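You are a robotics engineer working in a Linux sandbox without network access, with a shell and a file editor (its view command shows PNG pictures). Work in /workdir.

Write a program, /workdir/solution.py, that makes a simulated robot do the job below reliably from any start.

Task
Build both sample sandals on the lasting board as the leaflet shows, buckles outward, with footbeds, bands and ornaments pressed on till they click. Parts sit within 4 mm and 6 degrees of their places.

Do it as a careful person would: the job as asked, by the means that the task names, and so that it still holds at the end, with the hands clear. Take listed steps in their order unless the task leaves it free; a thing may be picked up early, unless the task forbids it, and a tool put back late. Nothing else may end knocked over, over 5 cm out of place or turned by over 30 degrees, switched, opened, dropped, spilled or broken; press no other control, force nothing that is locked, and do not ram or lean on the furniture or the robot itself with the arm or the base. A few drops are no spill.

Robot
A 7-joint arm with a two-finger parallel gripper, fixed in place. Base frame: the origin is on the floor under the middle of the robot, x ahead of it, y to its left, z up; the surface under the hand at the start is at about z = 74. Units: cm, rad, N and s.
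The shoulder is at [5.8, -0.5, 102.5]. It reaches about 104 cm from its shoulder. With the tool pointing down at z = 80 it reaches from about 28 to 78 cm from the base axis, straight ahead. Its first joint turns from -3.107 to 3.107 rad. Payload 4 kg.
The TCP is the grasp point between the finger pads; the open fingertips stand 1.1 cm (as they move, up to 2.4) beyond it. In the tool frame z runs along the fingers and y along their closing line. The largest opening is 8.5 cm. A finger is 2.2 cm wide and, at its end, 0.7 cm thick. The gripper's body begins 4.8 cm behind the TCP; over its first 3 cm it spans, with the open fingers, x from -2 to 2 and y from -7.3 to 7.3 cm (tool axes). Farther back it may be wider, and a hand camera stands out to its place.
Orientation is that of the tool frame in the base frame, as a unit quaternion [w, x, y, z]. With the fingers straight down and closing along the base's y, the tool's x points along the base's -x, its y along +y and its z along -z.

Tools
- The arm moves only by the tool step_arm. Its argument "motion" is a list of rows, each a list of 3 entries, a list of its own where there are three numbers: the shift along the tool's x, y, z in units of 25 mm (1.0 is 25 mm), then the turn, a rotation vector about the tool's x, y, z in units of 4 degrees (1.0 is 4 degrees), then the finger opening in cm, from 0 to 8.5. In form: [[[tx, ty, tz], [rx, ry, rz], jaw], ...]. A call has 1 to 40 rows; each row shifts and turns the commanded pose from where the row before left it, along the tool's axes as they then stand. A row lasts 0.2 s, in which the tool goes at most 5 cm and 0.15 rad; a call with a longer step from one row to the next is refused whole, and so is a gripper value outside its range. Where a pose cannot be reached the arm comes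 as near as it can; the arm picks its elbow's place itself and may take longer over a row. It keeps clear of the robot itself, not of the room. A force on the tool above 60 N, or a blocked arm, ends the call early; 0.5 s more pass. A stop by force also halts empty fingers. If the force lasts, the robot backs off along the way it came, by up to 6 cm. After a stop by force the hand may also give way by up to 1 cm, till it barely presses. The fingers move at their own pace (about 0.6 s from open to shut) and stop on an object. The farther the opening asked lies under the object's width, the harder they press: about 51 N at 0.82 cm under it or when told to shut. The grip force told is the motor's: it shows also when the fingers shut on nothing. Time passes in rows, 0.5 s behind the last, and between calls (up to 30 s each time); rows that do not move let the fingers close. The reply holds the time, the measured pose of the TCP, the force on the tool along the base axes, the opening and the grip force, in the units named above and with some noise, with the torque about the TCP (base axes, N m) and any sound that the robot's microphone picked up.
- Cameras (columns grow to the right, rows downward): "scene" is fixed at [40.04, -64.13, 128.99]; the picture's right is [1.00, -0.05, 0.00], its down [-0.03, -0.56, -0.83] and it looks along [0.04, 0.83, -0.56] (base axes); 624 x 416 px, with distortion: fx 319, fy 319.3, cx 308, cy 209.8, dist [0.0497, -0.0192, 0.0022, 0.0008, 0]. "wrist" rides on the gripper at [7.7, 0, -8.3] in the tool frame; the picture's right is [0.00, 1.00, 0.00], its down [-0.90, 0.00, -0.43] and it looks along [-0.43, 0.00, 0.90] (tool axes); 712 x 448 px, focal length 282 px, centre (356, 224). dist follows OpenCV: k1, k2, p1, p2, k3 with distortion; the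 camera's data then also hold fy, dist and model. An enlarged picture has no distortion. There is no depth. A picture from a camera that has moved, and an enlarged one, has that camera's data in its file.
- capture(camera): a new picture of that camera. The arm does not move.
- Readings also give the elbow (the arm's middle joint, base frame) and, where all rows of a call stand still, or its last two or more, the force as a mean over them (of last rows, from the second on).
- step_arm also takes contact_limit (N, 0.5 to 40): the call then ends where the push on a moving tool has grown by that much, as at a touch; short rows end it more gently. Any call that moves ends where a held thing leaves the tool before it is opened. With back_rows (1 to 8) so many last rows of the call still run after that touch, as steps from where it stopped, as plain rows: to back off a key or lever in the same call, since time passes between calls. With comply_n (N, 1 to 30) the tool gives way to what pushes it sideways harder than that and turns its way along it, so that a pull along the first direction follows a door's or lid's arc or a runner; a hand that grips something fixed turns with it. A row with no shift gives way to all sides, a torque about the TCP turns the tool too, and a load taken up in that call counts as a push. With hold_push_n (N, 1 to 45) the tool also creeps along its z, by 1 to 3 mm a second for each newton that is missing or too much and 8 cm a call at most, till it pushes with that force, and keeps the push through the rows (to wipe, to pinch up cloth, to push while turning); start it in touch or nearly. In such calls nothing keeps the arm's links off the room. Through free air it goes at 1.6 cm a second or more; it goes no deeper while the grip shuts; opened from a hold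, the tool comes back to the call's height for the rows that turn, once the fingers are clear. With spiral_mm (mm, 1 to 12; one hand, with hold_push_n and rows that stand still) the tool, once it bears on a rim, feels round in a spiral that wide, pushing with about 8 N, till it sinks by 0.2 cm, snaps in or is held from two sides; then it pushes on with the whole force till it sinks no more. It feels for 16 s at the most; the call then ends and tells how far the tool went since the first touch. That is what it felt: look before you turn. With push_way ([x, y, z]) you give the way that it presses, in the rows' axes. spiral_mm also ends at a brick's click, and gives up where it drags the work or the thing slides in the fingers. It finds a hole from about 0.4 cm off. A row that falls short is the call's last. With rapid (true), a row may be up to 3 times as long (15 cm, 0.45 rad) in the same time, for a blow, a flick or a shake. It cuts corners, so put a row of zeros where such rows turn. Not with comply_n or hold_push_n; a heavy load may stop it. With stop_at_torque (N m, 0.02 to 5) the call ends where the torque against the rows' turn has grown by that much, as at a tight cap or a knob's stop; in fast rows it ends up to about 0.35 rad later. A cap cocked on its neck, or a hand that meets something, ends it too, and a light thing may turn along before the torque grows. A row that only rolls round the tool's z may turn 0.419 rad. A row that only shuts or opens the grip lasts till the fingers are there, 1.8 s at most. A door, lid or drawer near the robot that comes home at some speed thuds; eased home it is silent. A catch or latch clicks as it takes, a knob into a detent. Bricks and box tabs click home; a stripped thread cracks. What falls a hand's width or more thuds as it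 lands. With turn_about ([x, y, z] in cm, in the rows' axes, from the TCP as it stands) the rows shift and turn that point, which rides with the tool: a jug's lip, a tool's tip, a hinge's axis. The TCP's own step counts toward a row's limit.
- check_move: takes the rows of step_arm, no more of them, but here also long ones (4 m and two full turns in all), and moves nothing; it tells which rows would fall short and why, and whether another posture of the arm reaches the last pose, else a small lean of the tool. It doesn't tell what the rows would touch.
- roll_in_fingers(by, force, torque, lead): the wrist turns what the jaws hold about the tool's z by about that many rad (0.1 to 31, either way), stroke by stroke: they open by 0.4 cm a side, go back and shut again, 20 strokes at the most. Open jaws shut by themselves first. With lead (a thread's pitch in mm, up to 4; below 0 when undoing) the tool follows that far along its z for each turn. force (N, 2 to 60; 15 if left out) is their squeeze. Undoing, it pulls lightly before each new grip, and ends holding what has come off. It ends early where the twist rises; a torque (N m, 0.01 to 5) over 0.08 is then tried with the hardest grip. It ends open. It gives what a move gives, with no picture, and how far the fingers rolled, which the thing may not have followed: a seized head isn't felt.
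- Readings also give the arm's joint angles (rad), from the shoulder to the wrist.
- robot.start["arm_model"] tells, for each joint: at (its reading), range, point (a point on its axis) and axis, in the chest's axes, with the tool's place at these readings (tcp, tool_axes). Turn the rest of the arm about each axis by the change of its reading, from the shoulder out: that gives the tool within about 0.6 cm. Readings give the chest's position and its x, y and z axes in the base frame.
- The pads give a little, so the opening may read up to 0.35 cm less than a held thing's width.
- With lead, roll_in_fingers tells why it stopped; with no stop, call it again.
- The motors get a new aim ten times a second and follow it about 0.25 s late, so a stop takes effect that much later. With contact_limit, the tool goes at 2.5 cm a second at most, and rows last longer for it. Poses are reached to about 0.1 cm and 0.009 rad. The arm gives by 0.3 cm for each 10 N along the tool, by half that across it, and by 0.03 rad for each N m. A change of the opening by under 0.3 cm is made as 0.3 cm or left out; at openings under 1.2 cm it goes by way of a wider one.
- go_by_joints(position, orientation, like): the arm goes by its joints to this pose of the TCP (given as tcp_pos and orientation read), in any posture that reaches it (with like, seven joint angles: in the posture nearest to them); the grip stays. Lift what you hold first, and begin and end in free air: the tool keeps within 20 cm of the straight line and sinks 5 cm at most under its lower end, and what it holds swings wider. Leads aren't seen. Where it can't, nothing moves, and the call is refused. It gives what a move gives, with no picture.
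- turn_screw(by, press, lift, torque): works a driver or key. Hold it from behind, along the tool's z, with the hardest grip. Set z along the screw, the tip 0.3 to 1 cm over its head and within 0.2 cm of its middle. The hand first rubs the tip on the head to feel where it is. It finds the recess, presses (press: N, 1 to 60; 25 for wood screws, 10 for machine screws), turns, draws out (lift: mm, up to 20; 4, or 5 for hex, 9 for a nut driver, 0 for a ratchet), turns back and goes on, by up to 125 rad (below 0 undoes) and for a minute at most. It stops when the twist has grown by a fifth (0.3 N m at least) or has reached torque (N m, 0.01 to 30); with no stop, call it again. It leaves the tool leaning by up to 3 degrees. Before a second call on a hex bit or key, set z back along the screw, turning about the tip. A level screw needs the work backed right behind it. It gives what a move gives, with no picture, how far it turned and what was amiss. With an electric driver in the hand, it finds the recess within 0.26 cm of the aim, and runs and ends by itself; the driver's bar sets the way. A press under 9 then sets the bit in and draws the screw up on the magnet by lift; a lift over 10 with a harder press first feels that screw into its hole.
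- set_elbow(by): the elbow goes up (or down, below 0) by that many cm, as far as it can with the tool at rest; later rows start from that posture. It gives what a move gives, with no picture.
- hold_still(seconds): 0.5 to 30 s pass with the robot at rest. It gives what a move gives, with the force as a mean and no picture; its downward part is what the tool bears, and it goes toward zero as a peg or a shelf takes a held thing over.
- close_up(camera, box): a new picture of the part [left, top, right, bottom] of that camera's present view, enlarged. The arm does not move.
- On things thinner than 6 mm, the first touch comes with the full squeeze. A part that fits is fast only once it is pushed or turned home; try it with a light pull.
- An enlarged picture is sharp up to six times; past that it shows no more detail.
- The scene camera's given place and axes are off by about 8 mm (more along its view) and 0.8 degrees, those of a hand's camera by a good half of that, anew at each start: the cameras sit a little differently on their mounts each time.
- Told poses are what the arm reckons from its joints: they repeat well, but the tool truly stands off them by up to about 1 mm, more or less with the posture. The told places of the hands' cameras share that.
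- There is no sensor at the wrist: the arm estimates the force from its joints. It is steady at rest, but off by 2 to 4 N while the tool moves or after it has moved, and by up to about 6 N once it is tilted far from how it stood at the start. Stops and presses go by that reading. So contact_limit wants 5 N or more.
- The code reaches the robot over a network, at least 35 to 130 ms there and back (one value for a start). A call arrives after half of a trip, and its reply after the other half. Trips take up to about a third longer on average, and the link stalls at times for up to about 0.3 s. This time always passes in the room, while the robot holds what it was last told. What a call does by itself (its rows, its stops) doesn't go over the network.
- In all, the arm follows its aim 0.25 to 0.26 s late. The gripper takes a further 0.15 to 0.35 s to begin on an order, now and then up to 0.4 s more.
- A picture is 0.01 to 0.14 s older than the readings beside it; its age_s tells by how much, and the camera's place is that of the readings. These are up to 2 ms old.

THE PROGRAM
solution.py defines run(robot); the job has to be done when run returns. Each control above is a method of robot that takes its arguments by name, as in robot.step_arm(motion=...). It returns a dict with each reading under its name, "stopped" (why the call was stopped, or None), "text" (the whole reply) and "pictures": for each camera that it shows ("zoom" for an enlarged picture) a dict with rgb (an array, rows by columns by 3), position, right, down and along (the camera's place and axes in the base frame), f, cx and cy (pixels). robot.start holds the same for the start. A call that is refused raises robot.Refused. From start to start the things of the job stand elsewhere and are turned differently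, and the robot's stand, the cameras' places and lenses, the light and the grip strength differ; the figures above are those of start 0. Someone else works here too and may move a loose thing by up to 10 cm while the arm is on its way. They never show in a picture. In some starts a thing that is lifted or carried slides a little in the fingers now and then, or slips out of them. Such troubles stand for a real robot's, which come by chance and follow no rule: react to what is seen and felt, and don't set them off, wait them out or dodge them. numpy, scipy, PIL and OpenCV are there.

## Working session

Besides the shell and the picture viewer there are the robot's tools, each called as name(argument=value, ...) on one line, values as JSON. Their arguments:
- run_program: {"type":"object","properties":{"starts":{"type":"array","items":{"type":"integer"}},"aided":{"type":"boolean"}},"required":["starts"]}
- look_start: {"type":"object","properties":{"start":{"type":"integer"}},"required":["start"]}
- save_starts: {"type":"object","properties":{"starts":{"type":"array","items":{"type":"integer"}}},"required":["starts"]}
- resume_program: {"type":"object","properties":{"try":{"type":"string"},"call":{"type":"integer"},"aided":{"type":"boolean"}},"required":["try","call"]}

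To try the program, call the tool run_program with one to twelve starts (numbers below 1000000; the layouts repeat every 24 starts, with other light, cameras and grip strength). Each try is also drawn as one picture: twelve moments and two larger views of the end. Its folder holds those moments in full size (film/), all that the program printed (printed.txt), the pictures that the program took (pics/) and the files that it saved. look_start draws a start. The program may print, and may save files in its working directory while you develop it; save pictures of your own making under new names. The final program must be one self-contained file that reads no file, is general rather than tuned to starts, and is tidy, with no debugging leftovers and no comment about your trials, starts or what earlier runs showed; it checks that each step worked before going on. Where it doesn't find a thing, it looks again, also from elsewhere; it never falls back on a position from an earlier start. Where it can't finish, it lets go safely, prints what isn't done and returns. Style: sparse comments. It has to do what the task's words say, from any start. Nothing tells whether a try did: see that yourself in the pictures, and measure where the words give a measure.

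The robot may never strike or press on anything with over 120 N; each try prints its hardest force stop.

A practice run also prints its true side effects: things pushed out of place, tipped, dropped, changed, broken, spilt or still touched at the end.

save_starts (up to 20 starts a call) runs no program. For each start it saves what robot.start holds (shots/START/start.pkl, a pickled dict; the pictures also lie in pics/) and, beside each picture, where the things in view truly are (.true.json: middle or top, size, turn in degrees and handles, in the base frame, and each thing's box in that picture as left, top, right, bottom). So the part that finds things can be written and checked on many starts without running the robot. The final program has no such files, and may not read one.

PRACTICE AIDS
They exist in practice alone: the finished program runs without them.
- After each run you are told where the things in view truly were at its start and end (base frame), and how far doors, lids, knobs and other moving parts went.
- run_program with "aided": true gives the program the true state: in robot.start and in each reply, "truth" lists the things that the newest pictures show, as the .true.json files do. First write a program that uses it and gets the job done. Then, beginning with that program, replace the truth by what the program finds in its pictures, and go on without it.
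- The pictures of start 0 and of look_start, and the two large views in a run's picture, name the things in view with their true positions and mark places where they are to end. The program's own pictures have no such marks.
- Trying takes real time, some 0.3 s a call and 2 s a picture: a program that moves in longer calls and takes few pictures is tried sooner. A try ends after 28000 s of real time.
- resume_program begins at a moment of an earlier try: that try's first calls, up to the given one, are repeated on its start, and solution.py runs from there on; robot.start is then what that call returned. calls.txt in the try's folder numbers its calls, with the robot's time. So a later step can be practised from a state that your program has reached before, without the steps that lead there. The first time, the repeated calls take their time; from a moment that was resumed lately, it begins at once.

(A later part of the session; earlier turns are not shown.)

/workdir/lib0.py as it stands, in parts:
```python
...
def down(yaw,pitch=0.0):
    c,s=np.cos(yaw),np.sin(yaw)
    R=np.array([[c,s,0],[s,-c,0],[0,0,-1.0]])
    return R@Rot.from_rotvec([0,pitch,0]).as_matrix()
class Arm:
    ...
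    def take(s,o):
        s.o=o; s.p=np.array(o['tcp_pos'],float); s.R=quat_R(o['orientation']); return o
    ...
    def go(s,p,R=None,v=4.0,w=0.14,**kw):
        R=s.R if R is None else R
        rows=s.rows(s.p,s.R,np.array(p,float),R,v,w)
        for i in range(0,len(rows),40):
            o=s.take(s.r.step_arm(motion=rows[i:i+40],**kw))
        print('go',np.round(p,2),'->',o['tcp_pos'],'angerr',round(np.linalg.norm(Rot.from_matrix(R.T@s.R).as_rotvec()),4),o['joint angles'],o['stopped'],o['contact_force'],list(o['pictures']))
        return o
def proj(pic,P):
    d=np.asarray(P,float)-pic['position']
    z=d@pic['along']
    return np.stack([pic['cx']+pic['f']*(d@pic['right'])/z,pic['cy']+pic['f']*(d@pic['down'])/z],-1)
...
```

View /workdir/tmp/a.png

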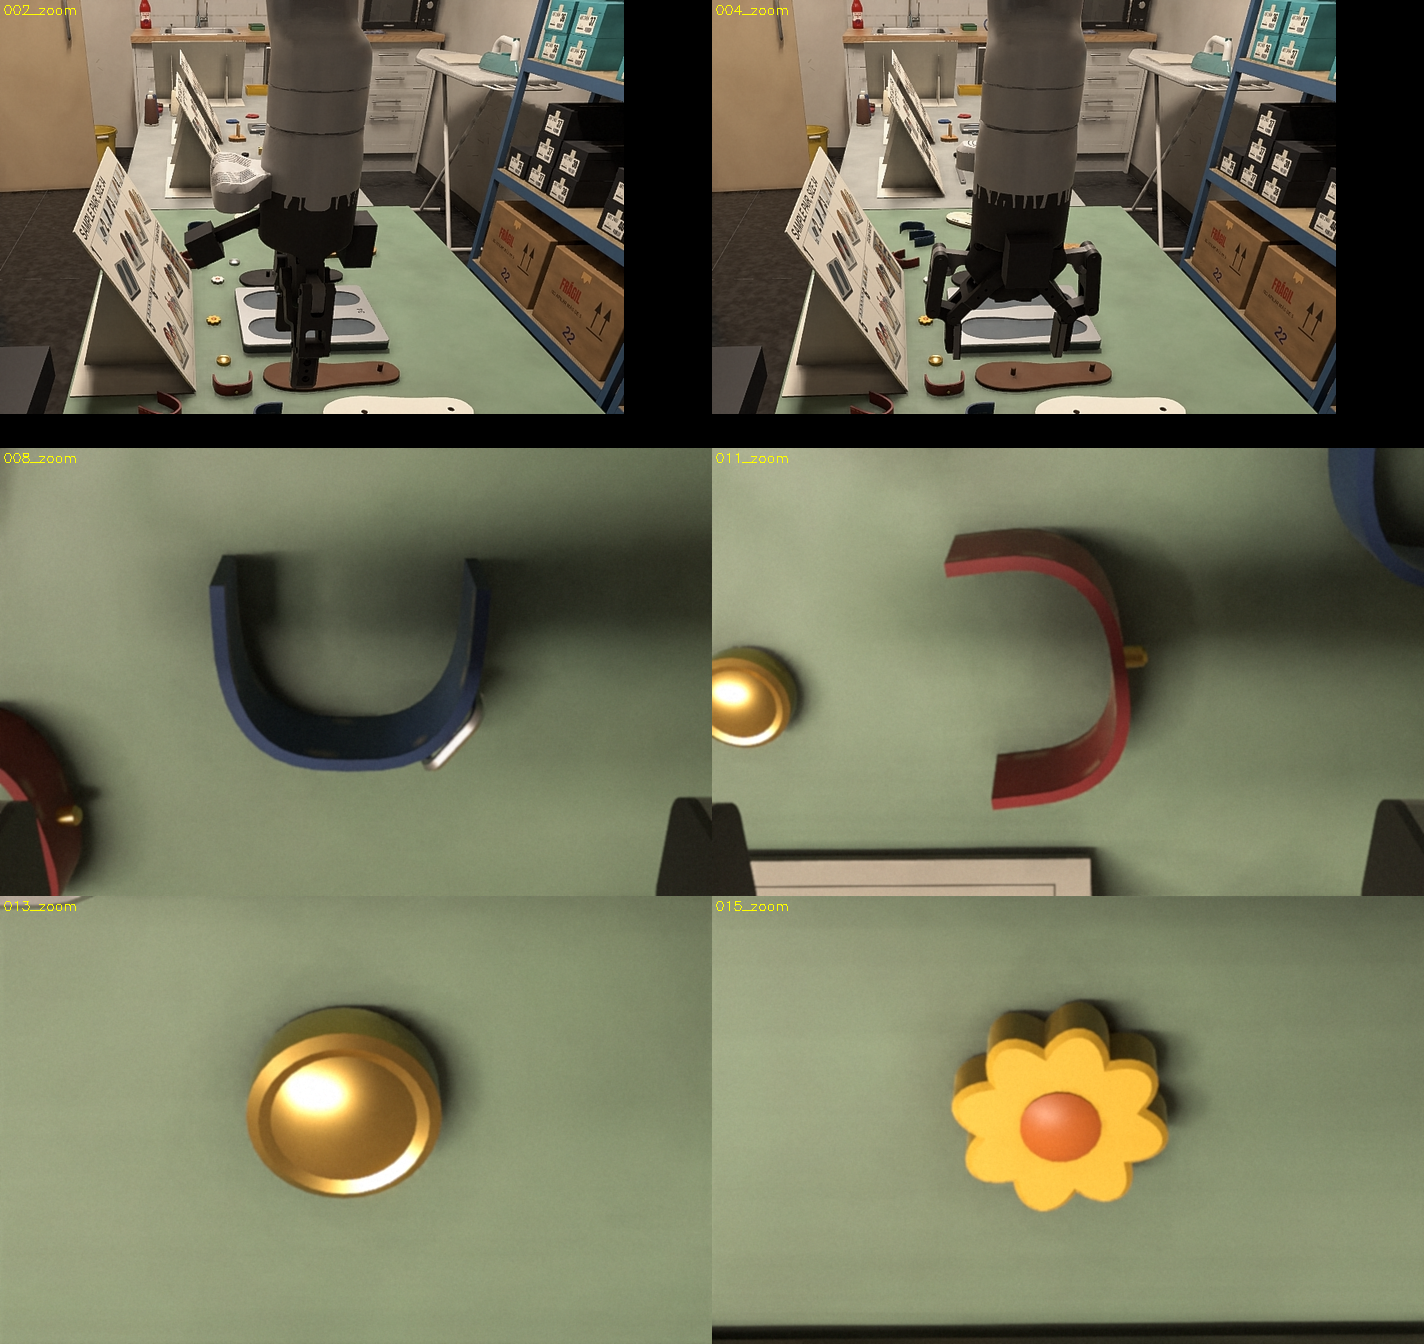

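View /workdir/tmp/b.png

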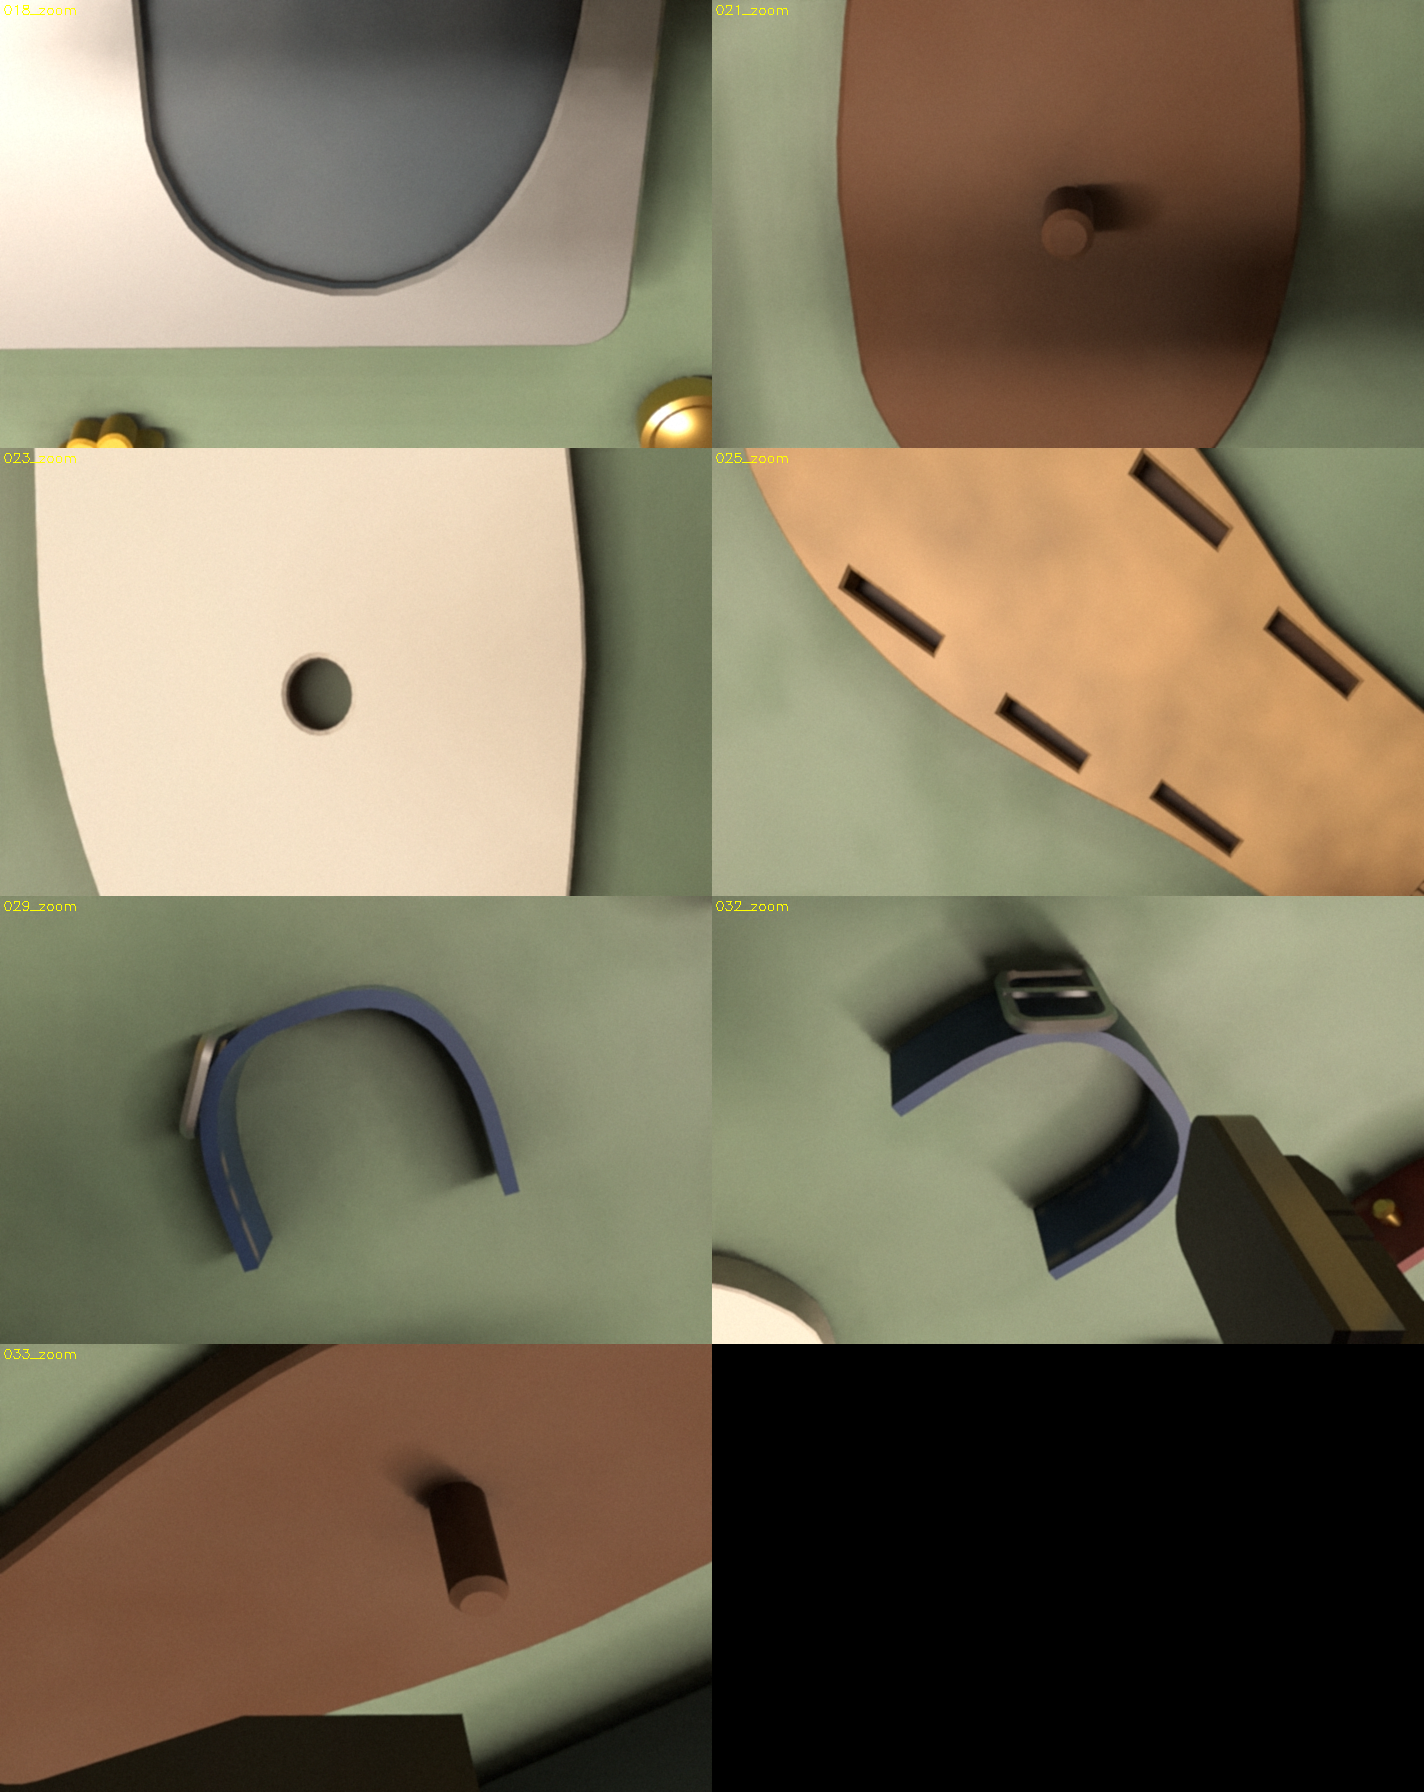

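```bash
cd /workdir; cat lib0.py > solution.py; cat >> solution.py <<'E'
import time
def run(robot):
    a=Arm(robot)
    a.go([54,0,100],down(np.pi/2))
    a.go([56,10,90],down(0))
    def st(m,n=1,**kw):
        o=a.take(robot.step_arm(motion=[[list(np.array(m[:3])/2.5),list(np.array(m[3:])/np.radians(4)),8.5]]*n,**kw))
        print(m,n,o['time'],o['tcp_pos'],o['orientation'],o['joint angles'],o['contact_force'])
    for i in range(3): st([0,0,0,0,0,0])
    for i in range(6): st([0.03,0,0,0,0,0])
    for i in range(6): st([-0.03,0,0,0,0,0])
    for i in range(4): st([0,0.05,0,0,0,0])
    for i in range(4): st([0,0,0,0,0,0.003])
    for i in range(3): st([0,0,1,0,0,0])
    for i in range(3): st([0,0,-1,0,0,0])
    for k in range(3):
        T=np.array([56+3*k,10-4*k,88.])
        for i in range(4): a.go(T,down(0.1*k))
    t=time.time()
    o=robot.go_by_joints(position=[55,-10,95],orientation=[0,1,0,0],like=[-0.2,0.6,0,1.4,0,1.1,-0.2]); print(o['text'],time.time()-t)
    o=robot.go_by_joints(position=[55,-10,95],orientation=[0,1,0,0],like=[0.2,0.7,0.7,1.4,-0.5,1.2,0.5]); print(o['text'])
    o=robot.set_elbow(by=20); print(o['text'])
    o=robot.check_move(motion=[[[20,0,0],[0,0,0],8.5]]); print(o['text'],o.keys())
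    a.take(robot.hold_still(seconds=0.5))
    for g in [6,4,2,0,8.5]:
        o=robot.step_arm(motion=[[[0,0,0],[0,0,0],g]]); print(g,o['time'],o['finger_gap'],o['finger_force'],o['tcp_pos'])
E
```

```text
(no output)
```

run_program(starts=[0])

```text
start 0: the program ran to its end; ended at 51 s after 53 calls; force stops 0; side effects: none; picture: runs/007_start0/film.png
truly, at the start (base frame, cm): left outsole middle [63.0, 10.5, 75.1], turned 92.0 degrees; left midsole middle [72.7, 58.9, 74.5], turned 88.0 degrees; right outsole middle [62.1, 45.8, 75.1], turned 93.0 degrees; right midsole middle [70.6, 0.4, 74.5], turned 90.0 degrees; left footbed middle [62.9, -18.4, 74.5], turned -37.0 degrees; toe band middle [47.1, 7.7, 75.0], turned 7.0 degrees; flower ornament middle [46.6, 44.9, 74.5], turned -92.0 degrees; buckle band middle [41.3, 54.1, 75.0], turned -56.0 degrees; instep band middle [36.6, 1.7, 75.1], turned 54.0 degrees; concho ornament middle [46.0, 15.3, 74.5], turned 112.0 degrees; right footbed middle [61.8, 74.9, 74.5], turned 46.0 degrees; toe band middle [43.9, 73.1, 75.0], turned 171.0 degrees; flower ornament middle [45.0, 28.5, 74.5], turned 168.0 degrees; buckle band middle [51.4, -0.9, 75.0], turned -91.0 degrees; instep band middle [46.4, 66.1, 75.1], turned 105.0 degrees; concho ornament middle [50.8, 53.7, 74.5], turned -17.0 degrees
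truly, at the end (base frame, cm): left outsole middle [63.0, 10.5, 75.1], turned 92.0 degrees; left midsole middle [72.7, 58.9, 74.5], turned 88.0 degrees; right outsole middle [62.1, 45.8, 75.1], turned 93.0 degrees; right midsole middle [70.6, 0.4, 74.5], turned 90.0 degrees; left footbed middle [62.9, -18.4, 74.5], turned -37.0 degrees; toe band middle [47.1, 7.7, 75.0], turned 7.0 degrees; flower ornament middle [46.6, 44.9, 74.5], turned -92.0 degrees; buckle band middle [41.3, 54.1, 75.0], turned -56.0 degrees; instep band middle [36.6, 1.7, 75.1], turned 54.0 degrees; concho ornament middle [46.0, 15.3, 74.5], turned 112.0 degrees; right footbed middle [61.8, 74.9, 74.5], turned 46.0 degrees; toe band middle [43.9, 73.1, 75.0], turned 171.0 degrees; flower ornament middle [45.0, 28.5, 74.5], turned 168.0 degrees; buckle band middle [51.4, -0.9, 75.0], turned -91.0 degrees; instep band middle [46.4, 66.1, 75.1], turned 105.0 degrees; concho ornament middle [50.8, 53.7, 74.5], turned -17.0 degrees
, 5.97, 88.04] angerr 0.006 [-0.002, 0.688, -0.195, 1.435, 0.147, 1.028, -0.129] None [-1.6, -0.9, -0.2] []
go [59.  6. 88.] -> [59.09, 6.03, 88.06] angerr 0.0066 [-0.009, 0.695, -0.201, 1.422, 0.141, 1.04, -0.122] None [0.3, -0.5, -0.3] []
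go [59.  6. 88.] -> [58.98, 6.07, 87.98] angerr 0.0066 [0.002, 0.693, -0.194, 1.428, 0.148, 1.037, -0.131] None [0.8, -1.1, -0.4] []
go [62.  2. 88.] -> [62.02, 1.98, 88.0] angerr 0.0031 [-0.086, 0.752, -0.218, 1.312, 0.166, 1.094, 0.051] None [2.1, -1.4, 0.0] []
go [62.  2. 88.] -> [62.0, 1.98, 88.03] angerr 0.0031 [-0.084, 0.75, -0.216, 1.316, 0.166, 1.093, 0.049] None [2.0, -0.6, 0.5] []
go [62.  2. 88.] -> [61.98, 1.97, 87.99] angerr 0.0031 [-0.084, 0.75, -0.216, 1.318, 0.166, 1.089, 0.049] None [1.4, -0.9, 0.3] []
go [62.  2. 88.] -> [61.98, 1.97, 87.97] angerr 0.0031 [-0.084, 0.75, -0.216, 1.318, 0.166, 1.089, 0.049] None [1.5, -0.9, 0.3] []
time: 38.7
tcp_pos: [54.98, -10.02, 95.03]
orientation: [0.001, 1.0, 0.0, 0.003]
contact_force: [2.4, -1.9, -0.4]
moment: [0.41, 0.49, 0.02]
finger_gap: 8.53
finger_force: 0.0
joint angles: [-0.367, 0.546, -0.264, 1.459, 0.15, 1.152, 0.079]
elbow: [26.08, -8.32, 138.48]
chest position: [-0.0, 0.0, 102.47]
chest axes: [[1.0, -0.0001, 0.0], [0.0001, 1.0, 0.0], [0.0, 0.0, 1.0]] 0.6105301380157471
time: 41.9
tcp_pos: [54.96, -10.0, 95.03]
orientation: [-0.002, 1.0, -0.001, -0.001]
contact_force: [0.6, -0.5, -0.1]
moment: [0.11, 0.13, -0.14]
finger_gap: 8.53
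finger_force: 0.1
joint angles: [0.209, 0.592, 0.689, 1.477, -0.389, 1.216, 0.532]
elbow: [29.4, 4.29, 137.19]
chest position: [-0.0, 0.0, 102.47]
chest axes: [[1.0, 0.0, 0.0], [0.0, 1.0, 0.0], [0.0, 0.0, 1.0]]
time: 43.7
tcp_pos: [54.98, -10.02, 95.05]
orientation: [-0.002, 1.0, 0.0, -0.001]
contact_force: [-1.3, -1.3, 1.2]
moment: [0.21, -0.23, -0.1]
finger_gap: 8.53
finger_force: 0.1
joint angles: [-0.094, 0.531, 0.18, 1.464, -0.101, 1.157, 0.29]
elbow: [27.3, -2.6, 138.69]
out of reach, approached as far as the arm can: row 1
chest position: [-0.0, 0.0, 102.47]
chest axes: [[1.0, 0.0, 0.0], [0.0, 1.0, 0.0], [0.0, 0.0, 1.0]]
would fall short: row 1 (row 1: joint 4 at its end (1 is at the shoulder); short by 29.9 cm and 0.0 rad; no clear posture reaches the last pose from here) dict_keys(['stopped', 'text', 'would fall short', 'pictures'])
6 45.9 6.0 0.0 [54.96, -10.0, 95.03]
4 47.1 4.0 0.1 [54.96, -10.0, 95.03]
2 48.2 2.0 0.1 [54.96, -10.0, 95.03]
0 49.4 0.0 38.4 [54.96, -10.0, 95.03]
8.5 50.9 8.47 0.1 [54.96, -10.0, 95.03]
```

```bash
cd /workdir; cat runs/007_start0/printed.txt | grep -v -E "^(chest|moment|finger_)"
```

```text
go [ 54   0 100] -> [54.0, -0.0, 100.02] angerr 0.0063 [-0.363, 0.517, -0.588, 1.414, 0.286, 1.304, 1.326] None [-1.5, -2.1, 0.4] []
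go [56 10 90] -> [56.06, 9.98, 90.02] angerr 0.002 [0.096, 0.616, -0.162, 1.496, 0.11, 1.037, -0.284] None [1.2, -1.2, 0.5] []
[0, 0, 0, 0, 0, 0] 1 6.7 [56.06, 10.0, 90.01] [0.0, 1.0, 0.002, 0.001] [0.094, 0.616, -0.162, 1.497, 0.11, 1.035, -0.281] [1.4, -1.1, 0.7]
[0, 0, 0, 0, 0, 0] 1 7.4 [56.07, 10.0, 90.02] [0.0, 1.0, 0.002, 0.001] [0.094, 0.616, -0.162, 1.497, 0.11, 1.035, -0.281] [1.4, -1.1, 0.7]
[0, 0, 0, 0, 0, 0] 1 8.2 [56.06, 9.99, 90.02] [0.0, 1.0, 0.002, 0.001] [0.094, 0.616, -0.162, 1.497, 0.11, 1.035, -0.281] [1.4, -1.1, 0.7]
[0.03, 0, 0, 0, 0, 0] 1 8.9 [56.07, 10.0, 90.02] [0.0, 1.0, 0.002, 0.001] [0.094, 0.616, -0.162, 1.497, 0.11, 1.035, -0.281] [1.4, -1.0, 0.7]
[0.03, 0, 0, 0, 0, 0] 1 9.7 [56.07, 9.99, 90.02] [0.0, 1.0, 0.002, 0.001] [0.094, 0.616, -0.162, 1.497, 0.11, 1.035, -0.281] [1.4, -1.1, 0.6]
[0.03, 0, 0, 0, 0, 0] 1 10.4 [56.18, 9.99, 90.01] [0.0, 1.0, 0.002, 0.001] [0.094, 0.618, -0.162, 1.494, 0.11, 1.037, -0.281] [1.3, -1.5, -0.1]
[0.03, 0, 0, 0, 0, 0] 1 11.2 [56.17, 9.99, 90.0] [0.0, 1.0, 0.002, 0.001] [0.094, 0.618, -0.162, 1.494, 0.11, 1.037, -0.281] [1.3, -1.5, -0.1]
[0.03, 0, 0, 0, 0, 0] 1 12.0 [56.18, 9.99, 90.01] [0.0, 1.0, 0.002, 0.001] [0.094, 0.618, -0.162, 1.494, 0.11, 1.037, -0.281] [1.3, -1.5, -0.1]
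[0.03, 0, 0, 0, 0, 0] 1 12.7 [56.17, 9.99, 90.01] [0.0, 1.0, 0.002, 0.001] [0.094, 0.618, -0.162, 1.494, 0.11, 1.037, -0.281] [1.3, -1.5, -0.1]
[-0.03, 0, 0, 0, 0, 0] 1 13.5 [56.17, 9.99, 90.01] [0.0, 1.0, 0.002, 0.001] [0.094, 0.618, -0.162, 1.494, 0.11, 1.037, -0.281] [1.3, -1.5, -0.1]
[-0.03, 0, 0, 0, 0, 0] 1 14.2 [56.18, 9.99, 90.01] [0.0, 1.0, 0.002, 0.001] [0.094, 0.618, -0.162, 1.494, 0.11, 1.037, -0.281] [1.3, -1.5, 0.0]
[-0.03, 0, 0, 0, 0, 0] 1 15.0 [56.18, 9.99, 90.01] [0.0, 1.0, 0.002, 0.001] [0.094, 0.618, -0.162, 1.494, 0.11, 1.037, -0.281] [1.3, -1.5, -0.1]
[-0.03, 0, 0, 0, 0, 0] 1 15.7 [56.04, 9.98, 90.02] [0.0, 1.0, 0.002, 0.001] [0.094, 0.616, -0.162, 1.497, 0.11, 1.035, -0.281] [1.7, -0.8, 0.9]
[-0.03, 0, 0, 0, 0, 0] 1 16.5 [56.05, 9.98, 90.03] [0.0, 1.0, 0.002, 0.001] [0.094, 0.616, -0.162, 1.497, 0.11, 1.035, -0.281] [1.7, -0.8, 1.0]
[-0.03, 0, 0, 0, 0, 0] 1 17.2 [56.05, 9.98, 90.02] [0.0, 1.0, 0.002, 0.001] [0.094, 0.616, -0.162, 1.497, 0.11, 1.035, -0.281] [1.7, -0.8, 1.0]
[0, 0.05, 0, 0, 0, 0] 1 18.0 [56.05, 9.98, 90.02] [0.0, 1.0, 0.002, 0.001] [0.094, 0.616, -0.162, 1.497, 0.11, 1.035, -0.281] [1.7, -0.8, 1.0]
[0, 0.05, 0, 0, 0, 0] 1 18.8 [56.05, 9.88, 90.01] [0.0, 1.0, 0.002, 0.001] [0.093, 0.616, -0.162, 1.497, 0.11, 1.035, -0.279] [1.7, -0.1, 1.1]
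[0, 0.05, 0, 0, 0, 0] 1 19.5 [56.05, 9.89, 90.02] [0.0, 1.0, 0.002, 0.001] [0.093, 0.614, -0.162, 1.497, 0.11, 1.035, -0.279] [1.7, -0.1, 1.1]
[0, 0.05, 0, 0, 0, 0] 1 20.3 [56.04, 9.79, 90.01] [0.0, 1.0, 0.002, 0.001] [0.091, 0.614, -0.162, 1.499, 0.11, 1.035, -0.278] [1.9, -0.8, 1.0]
[0, 0, 0, 0, 0, 0.003] 1 21.0 [56.04, 9.8, 90.02] [0.0, 1.0, 0.002, 0.001] [0.091, 0.614, -0.162, 1.499, 0.11, 1.035, -0.278] [1.9, -0.7, 1.0]
[0, 0, 0, 0, 0, 0.003] 1 21.8 [56.04, 9.81, 90.02] [0.0, 1.0, -0.003, 0.001] [0.093, 0.614, -0.161, 1.499, 0.108, 1.035, -0.286] [2.3, -0.6, 1.3]
[0, 0, 0, 0, 0, 0.003] 1 22.5 [56.04, 9.8, 90.03] [0.0, 1.0, -0.003, 0.001] [0.093, 0.614, -0.161, 1.499, 0.108, 1.035, -0.284] [2.3, -0.6, 1.3]
[0, 0, 0, 0, 0, 0.003] 1 23.3 [56.04, 9.8, 90.02] [0.0, 1.0, -0.003, 0.001] [0.093, 0.614, -0.161, 1.499, 0.108, 1.035, -0.284] [2.3, -0.7, 1.2]
[0, 0, 1, 0, 0, 0] 1 24.0 [55.99, 9.81, 89.04] [0.0, 1.0, -0.003, 0.001] [0.094, 0.627, -0.159, 1.515, 0.11, 1.009, -0.288] [0.9, -2.3, 0.7]
[0, 0, 1, 0, 0, 0] 1 24.8 [56.02, 9.83, 87.99] [0.0, 1.0, -0.003, 0.001] [0.096, 0.641, -0.155, 1.525, 0.113, 0.983, -0.29] [2.4, -1.8, -0.1]
[0, 0, 1, 0, 0, 0] 1 25.6 [56.06, 9.81, 86.97] [0.0, 1.0, -0.003, 0.001] [0.098, 0.654, -0.154, 1.538, 0.115, 0.956, -0.291] [0.8, 0.4, 0.9]
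[0, 0, -1, 0, 0, 0] 1 26.3 [56.04, 9.78, 88.01] [0.0, 1.0, -0.003, 0.002] [0.096, 0.639, -0.155, 1.527, 0.112, 0.981, -0.288] [-0.4, -1.1, -0.7]
[0, 0, -1, 0, 0, 0] 1 27.1 [56.02, 9.78, 89.03] [0.0, 1.0, -0.003, 0.002] [0.094, 0.625, -0.157, 1.515, 0.108, 1.005, -0.286] [0.4, -2.0, -1.0]
[0, 0, -1, 0, 0, 0] 1 27.8 [56.02, 9.76, 90.02] [0.0, 1.0, -0.003, 0.002] [0.079, 0.614, -0.182, 1.501, 0.122, 1.033, -0.297] [0.5, -1.4, -0.2]
go [56. 10. 88.] -> [55.98, 10.02, 88.02] angerr 0.0063 [0.087, 0.642, -0.176, 1.525, 0.127, 0.984, -0.305] None [1.6, -0.8, -2.9] []
go [56. 10. 88.] -> [56.07, 10.01, 87.97] angerr 0.0045 [0.086, 0.644, -0.178, 1.524, 0.129, 0.984, -0.297] None [1.4, -1.2, -2.3] []
go [56. 10. 88.] -> [55.9, 10.03, 87.94] angerr 0.0063 [0.086, 0.646, -0.178, 1.522, 0.126, 0.991, -0.3] None [1.0, -1.0, -1.0] []
go [56. 10. 88.] -> [56.12, 10.03, 88.05] angerr 0.0045 [0.086, 0.646, -0.178, 1.515, 0.126, 0.995, -0.3] None [0.4, -0.6, -0.3] []
go [59.  6. 88.] -> [58.95, 5.95, 87.92] angerr 0.0072 [-0.005, 0.691, -0.199, 1.435, 0.148, 1.028, -0.12] None [-0.5, -1.0, -1.6] []
go [59.  6. 88.] -> [58.95, 5.97, 88.04] angerr 0.006 [-0.002, 0.688, -0.195, 1.435, 0.147, 1.028, -0.129] None [-1.6, -0.9, -0.2] []
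go [59.  6. 88.] -> [59.09, 6.03, 88.06] angerr 0.0066 [-0.009, 0.695, -0.201, 1.422, 0.141, 1.04, -0.122] None [0.3, -0.5, -0.3] []
go [59.  6. 88.] -> [58.98, 6.07, 87.98] angerr 0.0066 [0.002, 0.693, -0.194, 1.428, 0.148, 1.037, -0.131] None [0.8, -1.1, -0.4] []
go [62.  2. 88.] -> [62.02, 1.98, 88.0] angerr 0.0031 [-0.086, 0.752, -0.218, 1.312, 0.166, 1.094, 0.051] None [2.1, -1.4, 0.0] []
go [62.  2. 88.] -> [62.0, 1.98, 88.03] angerr 0.0031 [-0.084, 0.75, -0.216, 1.316, 0.166, 1.093, 0.049] None [2.0, -0.6, 0.5] []
go [62.  2. 88.] -> [61.98, 1.97, 87.99] angerr 0.0031 [-0.084, 0.75, -0.216, 1.318, 0.166, 1.089, 0.049] None [1.4, -0.9, 0.3] []
go [62.  2. 88.] -> [61.98, 1.97, 87.97] angerr 0.0031 [-0.084, 0.75, -0.216, 1.318, 0.166, 1.089, 0.049] None [1.5, -0.9, 0.3] []
time: 38.7
tcp_pos: [54.98, -10.02, 95.03]
orientation: [0.001, 1.0, 0.0, 0.003]
contact_force: [2.4, -1.9, -0.4]
joint angles: [-0.367, 0.546, -0.264, 1.459, 0.15, 1.152, 0.079]
elbow: [26.08, -8.32, 138.48]
time: 41.9
tcp_pos: [54.96, -10.0, 95.03]
orientation: [-0.002, 1.0, -0.001, -0.001]
contact_force: [0.6, -0.5, -0.1]
joint angles: [0.209, 0.592, 0.689, 1.477, -0.389, 1.216, 0.532]
elbow: [29.4, 4.29, 137.19]
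time: 43.7
tcp_pos: [54.98, -10.02, 95.05]
orientation: [-0.002, 1.0, 0.0, -0.001]
contact_force: [-1.3, -1.3, 1.2]
joint angles: [-0.094, 0.531, 0.18, 1.464, -0.101, 1.157, 0.29]
elbow: [27.3, -2.6, 138.69]
out of reach, approached as far as the arm can: row 1
would fall short: row 1 (row 1: joint 4 at its end (1 is at the shoulder); short by 29.9 cm and 0.0 rad; no clear posture reaches the last pose from here) dict_keys(['stopped', 'text', 'would fall short', 'pictures'])
6 45.9 6.0 0.0 [54.96, -10.0, 95.03]
4 47.1 4.0 0.1 [54.96, -10.0, 95.03]
2 48.2 2.0 0.1 [54.96, -10.0, 95.03]
0 49.4 0.0 38.4 [54.96, -10.0, 95.03]
8.5 50.9 8.47 0.1 [54.96, -10.0, 95.03]
```

```bash
cd /workdir; cat lib0.py > solution.py; cat >> solution.py <<'E'
def run(robot):
    a=Arm(robot)
    a.go([54,0,100],down(np.pi/2))
    a.go([56,10,90],down(0))
    def wig(p,R,dp=0.4,dr=0.03,extra=0):
        p=np.array(p,float)
        p1=p+[0,0,dp]; R1=R@Rot.from_rotvec([0,0,dr]).as_matrix()
        rows=a.rows(a.p,a.R,p1,R1)+a.rows(p1,R1,p,R)+[[[0,0,0],[0,0,0],8.5]]*extra
        o=a.take(robot.step_arm(motion=rows))
        print('wig',np.round(a.p-p,2),np.round(Rot.from_matrix(R.T@a.R).as_rotvec(),4),o['contact_force'])
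    rng=np.random.default_rng(0)
    for k in range(6):
        T=np.array([58,5,88.])+rng.uniform(-6,6,3); R=down(rng.uniform(-.3,.3),rng.uniform(-.1,.4))
        print(k)
        for i in range(3): wig(T,R,extra=2*(k%2))
        a.take(robot.step_arm(motion=a.rows(a.p,a.R,a.p-[0,0,1.5],a.R,v=0.3))); print(' down',np.round(a.p-T,2),np.round(Rot.from_matrix(R.T@a.R).as_rotvec(),4))
        a.take(robot.hold_still(seconds=1)); print(' still',np.round(a.p-T,2),np.round(Rot.from_matrix(R.T@a.R).as_rotvec(),4))
E
```

```text
(no output)
```

run_program(starts=[0])

```text
start 0: the program ran to its end; ended at 48 s after 32 calls; force stops 0; side effects: none; picture: runs/008_start0/film.png
truly, at the start (base frame, cm): left outsole middle [63.0, 10.5, 75.1], turned 92.0 degrees; left midsole middle [72.7, 58.9, 74.5], turned 88.0 degrees; right outsole middle [62.1, 45.8, 75.1], turned 93.0 degrees; right midsole middle [70.6, 0.4, 74.5], turned 90.0 degrees; left footbed middle [62.9, -18.4, 74.5], turned -37.0 degrees; toe band middle [47.1, 7.7, 75.0], turned 7.0 degrees; flower ornament middle [46.6, 44.9, 74.5], turned -92.0 degrees; buckle band middle [41.3, 54.1, 75.0], turned -56.0 degrees; instep band middle [36.6, 1.7, 75.1], turned 54.0 degrees; concho ornament middle [46.0, 15.3, 74.5], turned 112.0 degrees; right footbed middle [61.8, 74.9, 74.5], turned 46.0 degrees; toe band middle [43.9, 73.1, 75.0], turned 171.0 degrees; flower ornament middle [45.0, 28.5, 74.5], turned 168.0 degrees; buckle band middle [51.4, -0.9, 75.0], turned -91.0 degrees; instep band middle [46.4, 66.1, 75.1], turned 105.0 degrees; concho ornament middle [50.8, 53.7, 74.5], turned -17.0 degrees
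truly, at the end (base frame, cm): left outsole middle [63.0, 10.5, 75.1], turned 92.0 degrees; left midsole middle [72.7, 58.9, 74.5], turned 88.0 degrees; right outsole middle [62.1, 45.8, 75.1], turned 93.0 degrees; right midsole middle [70.6, 0.4, 74.5], turned 90.0 degrees; left footbed middle [62.9, -18.4, 74.5], turned -37.0 degrees; toe band middle [47.1, 7.7, 75.0], turned 7.0 degrees; flower ornament middle [46.6, 44.9, 74.5], turned -92.0 degrees; buckle band middle [41.3, 54.1, 75.0], turned -56.0 degrees; instep band middle [36.6, 1.7, 75.1], turned 54.0 degrees; concho ornament middle [46.0, 15.3, 74.5], turned 112.0 degrees; right footbed middle [61.8, 74.9, 74.5], turned 46.0 degrees; toe band middle [43.9, 73.1, 75.0], turned 171.0 degrees; flower ornament middle [45.0, 28.5, 74.5], turned 168.0 degrees; buckle band middle [51.4, -0.9, 75.0], turned -91.0 degrees; instep band middle [46.4, 66.1, 75.1], turned 105.0 degrees; concho ornament middle [50.8, 53.7, 74.5], turned -17.0 degrees
go [ 54   0 100] -> [54.0, -0.0, 100.02] angerr 0.0063 [-0.363, 0.517, -0.588, 1.414, 0.286, 1.304, 1.326] None [-1.5, -2.1, 0.4] []
go [56 10 90] -> [56.06, 9.98, 90.02] angerr 0.002 [0.096, 0.616, -0.162, 1.496, 0.11, 1.037, -0.284] None [1.2, -1.2, 0.5] []
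0
wig [ 0.03  0.02 -0.05] [ 0.0048  0.0031 -0.001 ] [2.4, 0.5, 2.0]
wig [-0.06  0.02 -0.  ] [ 0.0015 -0.0067 -0.0018] [0.4, -3.0, 1.3]
wig [ 0.09 -0.02  0.03] [-0.0036  0.0045  0.002 ] [0.1, -1.5, 1.7]
 down [ 0.07 -0.03 -1.52] [-0.0036  0.0045  0.002 ]
 still [ 0.07 -0.03 -1.48] [-0.0039  0.0044  0.004 ]
1
wig [-0.    0.04  0.02] [ 0.0039  0.0006 -0.0036] [0.6, -2.2, 1.1]
wig [-0.01  0.05  0.03] [-0.0054  0.0005  0.0028] [0.5, -1.2, 0.8]
wig [-0.   -0.02 -0.  ] [ 0.0016  0.0026 -0.002 ] [-0.1, -2.0, -0.3]
 down [-0.04 -0.03 -1.56] [ 0.0016  0.0006 -0.002 ]
 still [-0.01 -0.04 -1.51] [ 0.0016  0.0026 -0.002 ]
2
wig [ 0.04 -0.02 -0.04] [-0.0001 -0.0037  0.0034] [1.9, -0.4, -0.7]
wig [0.05 0.06 0.09] [ 0.0024 -0.0039 -0.0003] [1.4, -1.2, 1.5]
wig [-0.07 -0.05 -0.07] [-0.0066  0.0014 -0.0035] [-0.8, -1.8, 0.4]
 down [-0.07 -0.04 -1.6 ] [-0.0066  0.0014 -0.0035]
 still [-0.05 -0.04 -1.56] [-0.0066  0.0014 -0.0035]
3
wig [0.01 0.   0.02] [0.0005 0.0008 0.0041] [1.2, -0.4, 0.1]
wig [ 0.02 -0.02 -0.03] [ 0.0031  0.0027 -0.0038] [1.5, -2.7, 0.6]
wig [ 0.01  0.   -0.05] [0.0007 0.0028 0.0021] [0.9, -0.3, 0.6]
 down [-0.01  0.05 -1.54] [0.0009 0.0028 0.0001]
 still [-0.01  0.04 -1.49] [0.0009 0.0028 0.0001]
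4
wig [ 0.02 -0.08 -0.04] [0.0028 0.0009 0.0001] [0.2, -1.0, 1.4]
wig [-0.05  0.11  0.01] [-0.0055 -0.0014  0.0033] [0.7, -1.2, 0.1]
wig [ 0.08 -0.01  0.04] [ 0.0032  0.0011 -0.0039] [-0.1, -0.1, 1.1]
 down [ 0.04 -0.09 -1.48] [ 0.0011 -0.0012 -0.0021]
 still [ 0.04 -0.09 -1.45] [ 0.001   0.0008 -0.0021]
5
wig [ 0.06  0.07 -0.04] [ 0.0004 -0.0044 -0.0054] [0.6, 0.5, 0.5]
wig [-0.03 -0.02 -0.03] [-0.0009  0.0016  0.0025] [0.4, -1.9, 0.2]
wig [-0.02 -0.02  0.02] [-0.0009  0.0016  0.0025] [0.0, -1.9, 0.4]
 down [-0.01  0.04 -1.41] [-0.0009  0.0016  0.0025]
 still [-0.01  0.03 -1.4 ] [-0.001   0.0036  0.0024]
```

```bash
cd /workdir; cat lib0.py > solution.py; cat >> solution.py <<'E'
def run(robot):
    a=Arm(robot)
    a.go([54,0,100],down(np.pi/2))
    a.go([56,10,90],down(0.5,0.3))
    def seq(d,r,n,rows=1):
        p0=a.p.copy(); R0=a.R.copy(); out=[]
        for i in range(n):
            a.take(robot.step_arm(motion=[[list(np.array(d)/2.5/rows),list(np.array(r)/np.radians(4)/rows),8.5]]*rows))
            if np.any(d): out.append(np.round(100*(R0.T@(a.p-p0)-(i+1)*np.array(d))).astype(int))
            else: out.append(np.round(1000*(Rot.from_matrix(R0.T@a.R).as_rotvec()-(i+1)*np.array(r))).astype(int))
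        print(d,r,'err:',' '.join('%d,%d,%d'%tuple(v) for v in out))
    seq([0.02,0,0],[0,0,0],24)
    seq([-0.02,0,0],[0,0,0],16)
    seq([0,0,0.3],[0,0,0],14)
    seq([0,0,-0.25],[0,0,0],14)
    seq([0,0,0],[0,0,0.002],20)
    seq([0,0,0],[0,0,0.03],12)
    seq([0,0,0],[0,0.002,0],14)
E
```

```text
(no output)
```

run_program(starts=[0])

```text
start 0: the program ran to its end; ended at 91 s after 116 calls; force stops 0; side effects: none; picture: runs/009_start0/film.png
truly, at the start (base frame, cm): left outsole middle [63.0, 10.5, 75.1], turned 92.0 degrees; left midsole middle [72.7, 58.9, 74.5], turned 88.0 degrees; right outsole middle [62.1, 45.8, 75.1], turned 93.0 degrees; right midsole middle [70.6, 0.4, 74.5], turned 90.0 degrees; left footbed middle [62.9, -18.4, 74.5], turned -37.0 degrees; toe band middle [47.1, 7.7, 75.0], turned 7.0 degrees; flower ornament middle [46.6, 44.9, 74.5], turned -92.0 degrees; buckle band middle [41.3, 54.1, 75.0], turned -56.0 degrees; instep band middle [36.6, 1.7, 75.1], turned 54.0 degrees; concho ornament middle [46.0, 15.3, 74.5], turned 112.0 degrees; right footbed middle [61.8, 74.9, 74.5], turned 46.0 degrees; toe band middle [43.9, 73.1, 75.0], turned 171.0 degrees; flower ornament middle [45.0, 28.5, 74.5], turned 168.0 degrees; buckle band middle [51.4, -0.9, 75.0], turned -91.0 degrees; instep band middle [46.4, 66.1, 75.1], turned 105.0 degrees; concho ornament middle [50.8, 53.7, 74.5], turned -17.0 degrees
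truly, at the end (base frame, cm): left outsole middle [63.0, 10.5, 75.1], turned 92.0 degrees; left midsole middle [72.7, 58.9, 74.5], turned 88.0 degrees; right outsole middle [62.1, 45.8, 75.1], turned 93.0 degrees; right midsole middle [70.6, 0.4, 74.5], turned 90.0 degrees; left footbed middle [62.9, -18.4, 74.5], turned -37.0 degrees; toe band middle [47.1, 7.7, 75.0], turned 7.0 degrees; flower ornament middle [46.6, 44.9, 74.5], turned -92.0 degrees; buckle band middle [41.3, 54.1, 75.0], turned -56.0 degrees; instep band middle [36.6, 1.7, 75.1], turned 54.0 degrees; concho ornament middle [46.0, 15.3, 74.5], turned 112.0 degrees; right footbed middle [61.8, 74.9, 74.5], turned 46.0 degrees; toe band middle [43.9, 73.1, 75.0], turned 171.0 degrees; flower ornament middle [45.0, 28.5, 74.5], turned 168.0 degrees; buckle band middle [51.4, -0.9, 75.0], turned -91.0 degrees; instep band middle [46.4, 66.1, 75.1], turned 105.0 degrees; concho ornament middle [50.8, 53.7, 74.5], turned -17.0 degrees
go [ 54   0 100] -> [54.0, -0.0, 100.02] angerr 0.0063 [-0.363, 0.517, -0.588, 1.414, 0.286, 1.304, 1.326] None [-1.5, -2.1, 0.4] []
go [56 10 90] -> [56.02, 10.0, 89.97] angerr 0.0021 [-0.094, 0.485, -0.318, 1.82, 0.093, 0.572, 0.264] None [0.8, -1.5, -0.8] []
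[0.02, 0, 0] [0, 0, 0] err: -1,1,-5 -3,1,-5 -5,0,-4 2,6,0 0,6,0 2,-4,1 -1,-3,2 -3,-3,2 2,0,-4 -1,-1,-4 -3,-1,-4 -5,-1,-4 -1,6,-2 -4,5,-3 -5,6,-3 -1,-4,1 -4,-3,1 -1,-1,-3 -3,-1,-3 -5,-1,-3 3,4,-2 0,3,-1 -2,3,-2 -4,3,-2
[-0.02, 0, 0] [0, 0, 0] err: 2,0,1 4,0,0 6,0,1 8,0,1 1,-5,-1 4,-4,-1 6,-4,0 8,-4,-1 10,-4,-1 12,-4,-1 0,-1,-8 6,-5,-2 9,-5,-2 11,-5,-3 0,-1,-6 9,-5,-4
[0, 0, 0.3] [0, 0, 0] err: -6,-1,4 -4,-1,3 -1,-3,2 -3,3,6 -8,3,-2 -2,2,4 -9,2,5 -2,-2,-1 -1,5,3 -3,4,-3 -2,-3,3 -2,5,5 -9,1,-5 -3,-4,0
[0, 0, -0.25] [0, 0, 0] err: -3,3,4 5,5,-2 0,8,-3 0,4,1 2,1,2 4,4,1 -2,7,0 2,5,7 -2,6,-1 -4,3,1 1,0,0 2,11,2 -1,3,1 -5,4,2
[0, 0, 0] [0, 0, 0.002] err: 0,0,-2 0,0,-4 2,3,1 1,0,-1 1,0,-3 -1,1,5 -1,2,1 0,0,-1 0,0,-3 -3,2,-6 -2,2,3 -4,4,-2 -2,2,-3 -2,2,-5 -2,2,-7 1,8,2 1,8,0 1,8,-2 1,8,-4 2,2,0
[0, 0, 0] [0, 0, 0.03] err: -1,5,-1 -1,2,0 -1,0,-3 1,-2,2 0,1,-2 -1,1,3 3,-3,0 -1,2,2 2,-2,-3 -1,1,-1 0,-2,2 -2,5,0
[0, 0, 0] [0, 0.002, 0] err: 0,-2,0 0,-4,0 0,-6,0 0,-8,0 0,-10,0 2,-4,-2 2,-6,-2 2,-8,-2 2,-10,-2 0,-4,-3 0,-6,-3 0,-8,-3 0,-10,-3 0,-12,-3
```

```bash
cd /workdir
cat > tmp/k.py <<'E'
import pickle,numpy as np
from scipy.spatial.transform import Rotation as Rot
np.set_printoptions(precision=3,suppress=True)
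for s in [0,3,7]:
    m=pickle.load(open(f'shots/{s}/start.pkl','rb'))['arm_model']
    P=np.array(m['point']);A=np.array(m['axis']);A/=np.linalg.norm(A,axis=1)[:,None];t=np.array(m['tcp']);X=np.array(m['tool_axes'])
    for i in range(7):
        R=Rot.from_rotvec(-A[i]*m['at'][i]).as_matrix(); c=P[i].copy()
        P[i+1:]=(P[i+1:]-c)@R.T+c; A[i+1:]=A[i+1:]@R.T; t=R@(t-c)+c; X=X@R.T
    print(np.hstack([P,A])); print(t,X.ravel())
E
python3 tmp/k.py; python3 - <<'E'
import cv2
a=cv2.imread('/workdir/runs/006_start0/pics/002_zoom.png')[120:400,160:400]
b=cv2.imread('/workdir/runs/006_start0/pics/004_zoom.png')[120:400,190:430]
import numpy as np
c=np.hstack([a,b]); c=(255*(c/255.)**0.55).astype('uint8')
cv2.imwrite('/workdir/tmp/a.png',cv2.resize(c,None,fx=2.5,fy=2.5,interpolation=cv2.INTER_CUBIC))
E
```

```text
[[  6.      0.    -12.84    0.      0.      1.   ]
 [  6.003  -0.537   0.     -0.      1.      0.   ]
 [  5.998  -1.173  21.028   0.     -0.     -1.   ]
 [  5.997  -0.541  42.08    0.      1.      0.   ]
 [  6.004   0.099  62.925  -0.      0.     -1.   ]
 [  6.002   0.109  73.515  -0.      1.      0.   ]
 [  6.001   0.126  90.265  -0.     -0.     -1.   ]]
[  5.997   0.123 104.465] [-1. -0.  0.  0. -1.  0.  0.  0.  1.]
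[[  6.      0.    -12.84    0.      0.      1.   ]
 [  6.001  -0.535   0.     -0.      1.      0.   ]
 [  5.998  -1.177  21.037   0.      0.     -1.   ]
 [  6.001  -0.541  42.08    0.      1.      0.   ]
 [  6.004   0.098  62.923   0.      0.     -1.   ]
 [  6.001   0.117  73.509   0.      1.      0.   ]
 [  5.997   0.135  90.259   0.      0.     -1.   ]]
[  5.996   0.134 104.459] [-1.  0. -0. -0. -1. -0. -0. -0.  1.]
[[  6.      0.    -12.84    0.      0.      1.   ]
 [  6.004  -0.536   0.     -0.      1.      0.   ]
 [  5.995  -1.177  21.037   0.      0.     -1.   ]
 [  5.998  -0.533  42.079  -0.      1.      0.   ]
 [  6.003   0.105  62.923   0.     -0.     -1.   ]
 [  5.997   0.12   73.517  -0.      1.     -0.   ]
 [  6.004   0.141  90.267   0.     -0.     -1.   ]]
[  6.005   0.15  104.467] [-1.  0. -0. -0. -1.  0. -0.  0.  1.]
```

```bash
cd /workdir; cat > tmp/h.py <<'E'
import cv2,json,numpy as np,sys
sys.path.insert(0,'.')
from lib0 import *
out=[]
for f,yaw in [('002',np.pi),('004',np.pi/2)]:
    im=cv2.imread(f'runs/006_start0/pics/{f}_zoom.png'); c={k:np.array(v) for k,v in json.load(open(f'runs/006_start0/pics/{f}_zoom.json')).items()}
    R=down(yaw); p=np.array([50,-20,100.])
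    s=20
    u=np.arange(-12*s,12*s)/s; z=np.arange(-30*s,4*s)/s
    U,Z=np.meshgrid(u,z); ax=R[:,0] if f=='002' else R[:,1]
    uv=proj(c,p+U[...,None]*ax+Z[...,None]*R[:,2]).astype('float32')
    w=cv2.remap(im,uv[...,0],uv[...,1],cv2.INTER_CUBIC); w=(255*(w/255.)**0.5).astype('uint8')
    for k in range(-12,12,2): cv2.line(w,((k+12)*s,0),((k+12)*s,34*s),(0,200,255) if k else (0,0,255),1); cv2.putText(w,str(k),((k+12)*s,12),0,.4,(0,0,255))
    for k in range(-30,4,2): cv2.line(w,(0,(k+30)*s),(24*s,(k+30)*s),(0,200,255) if k else (0,0,255),1); cv2.putText(w,str(k),(0,(k+30)*s),0,.4,(0,0,255))
    out.append(w)
cv2.imwrite('tmp/a.png',np.hstack(out))
E
python3 tmp/h.py
```

```text
(no output)
```

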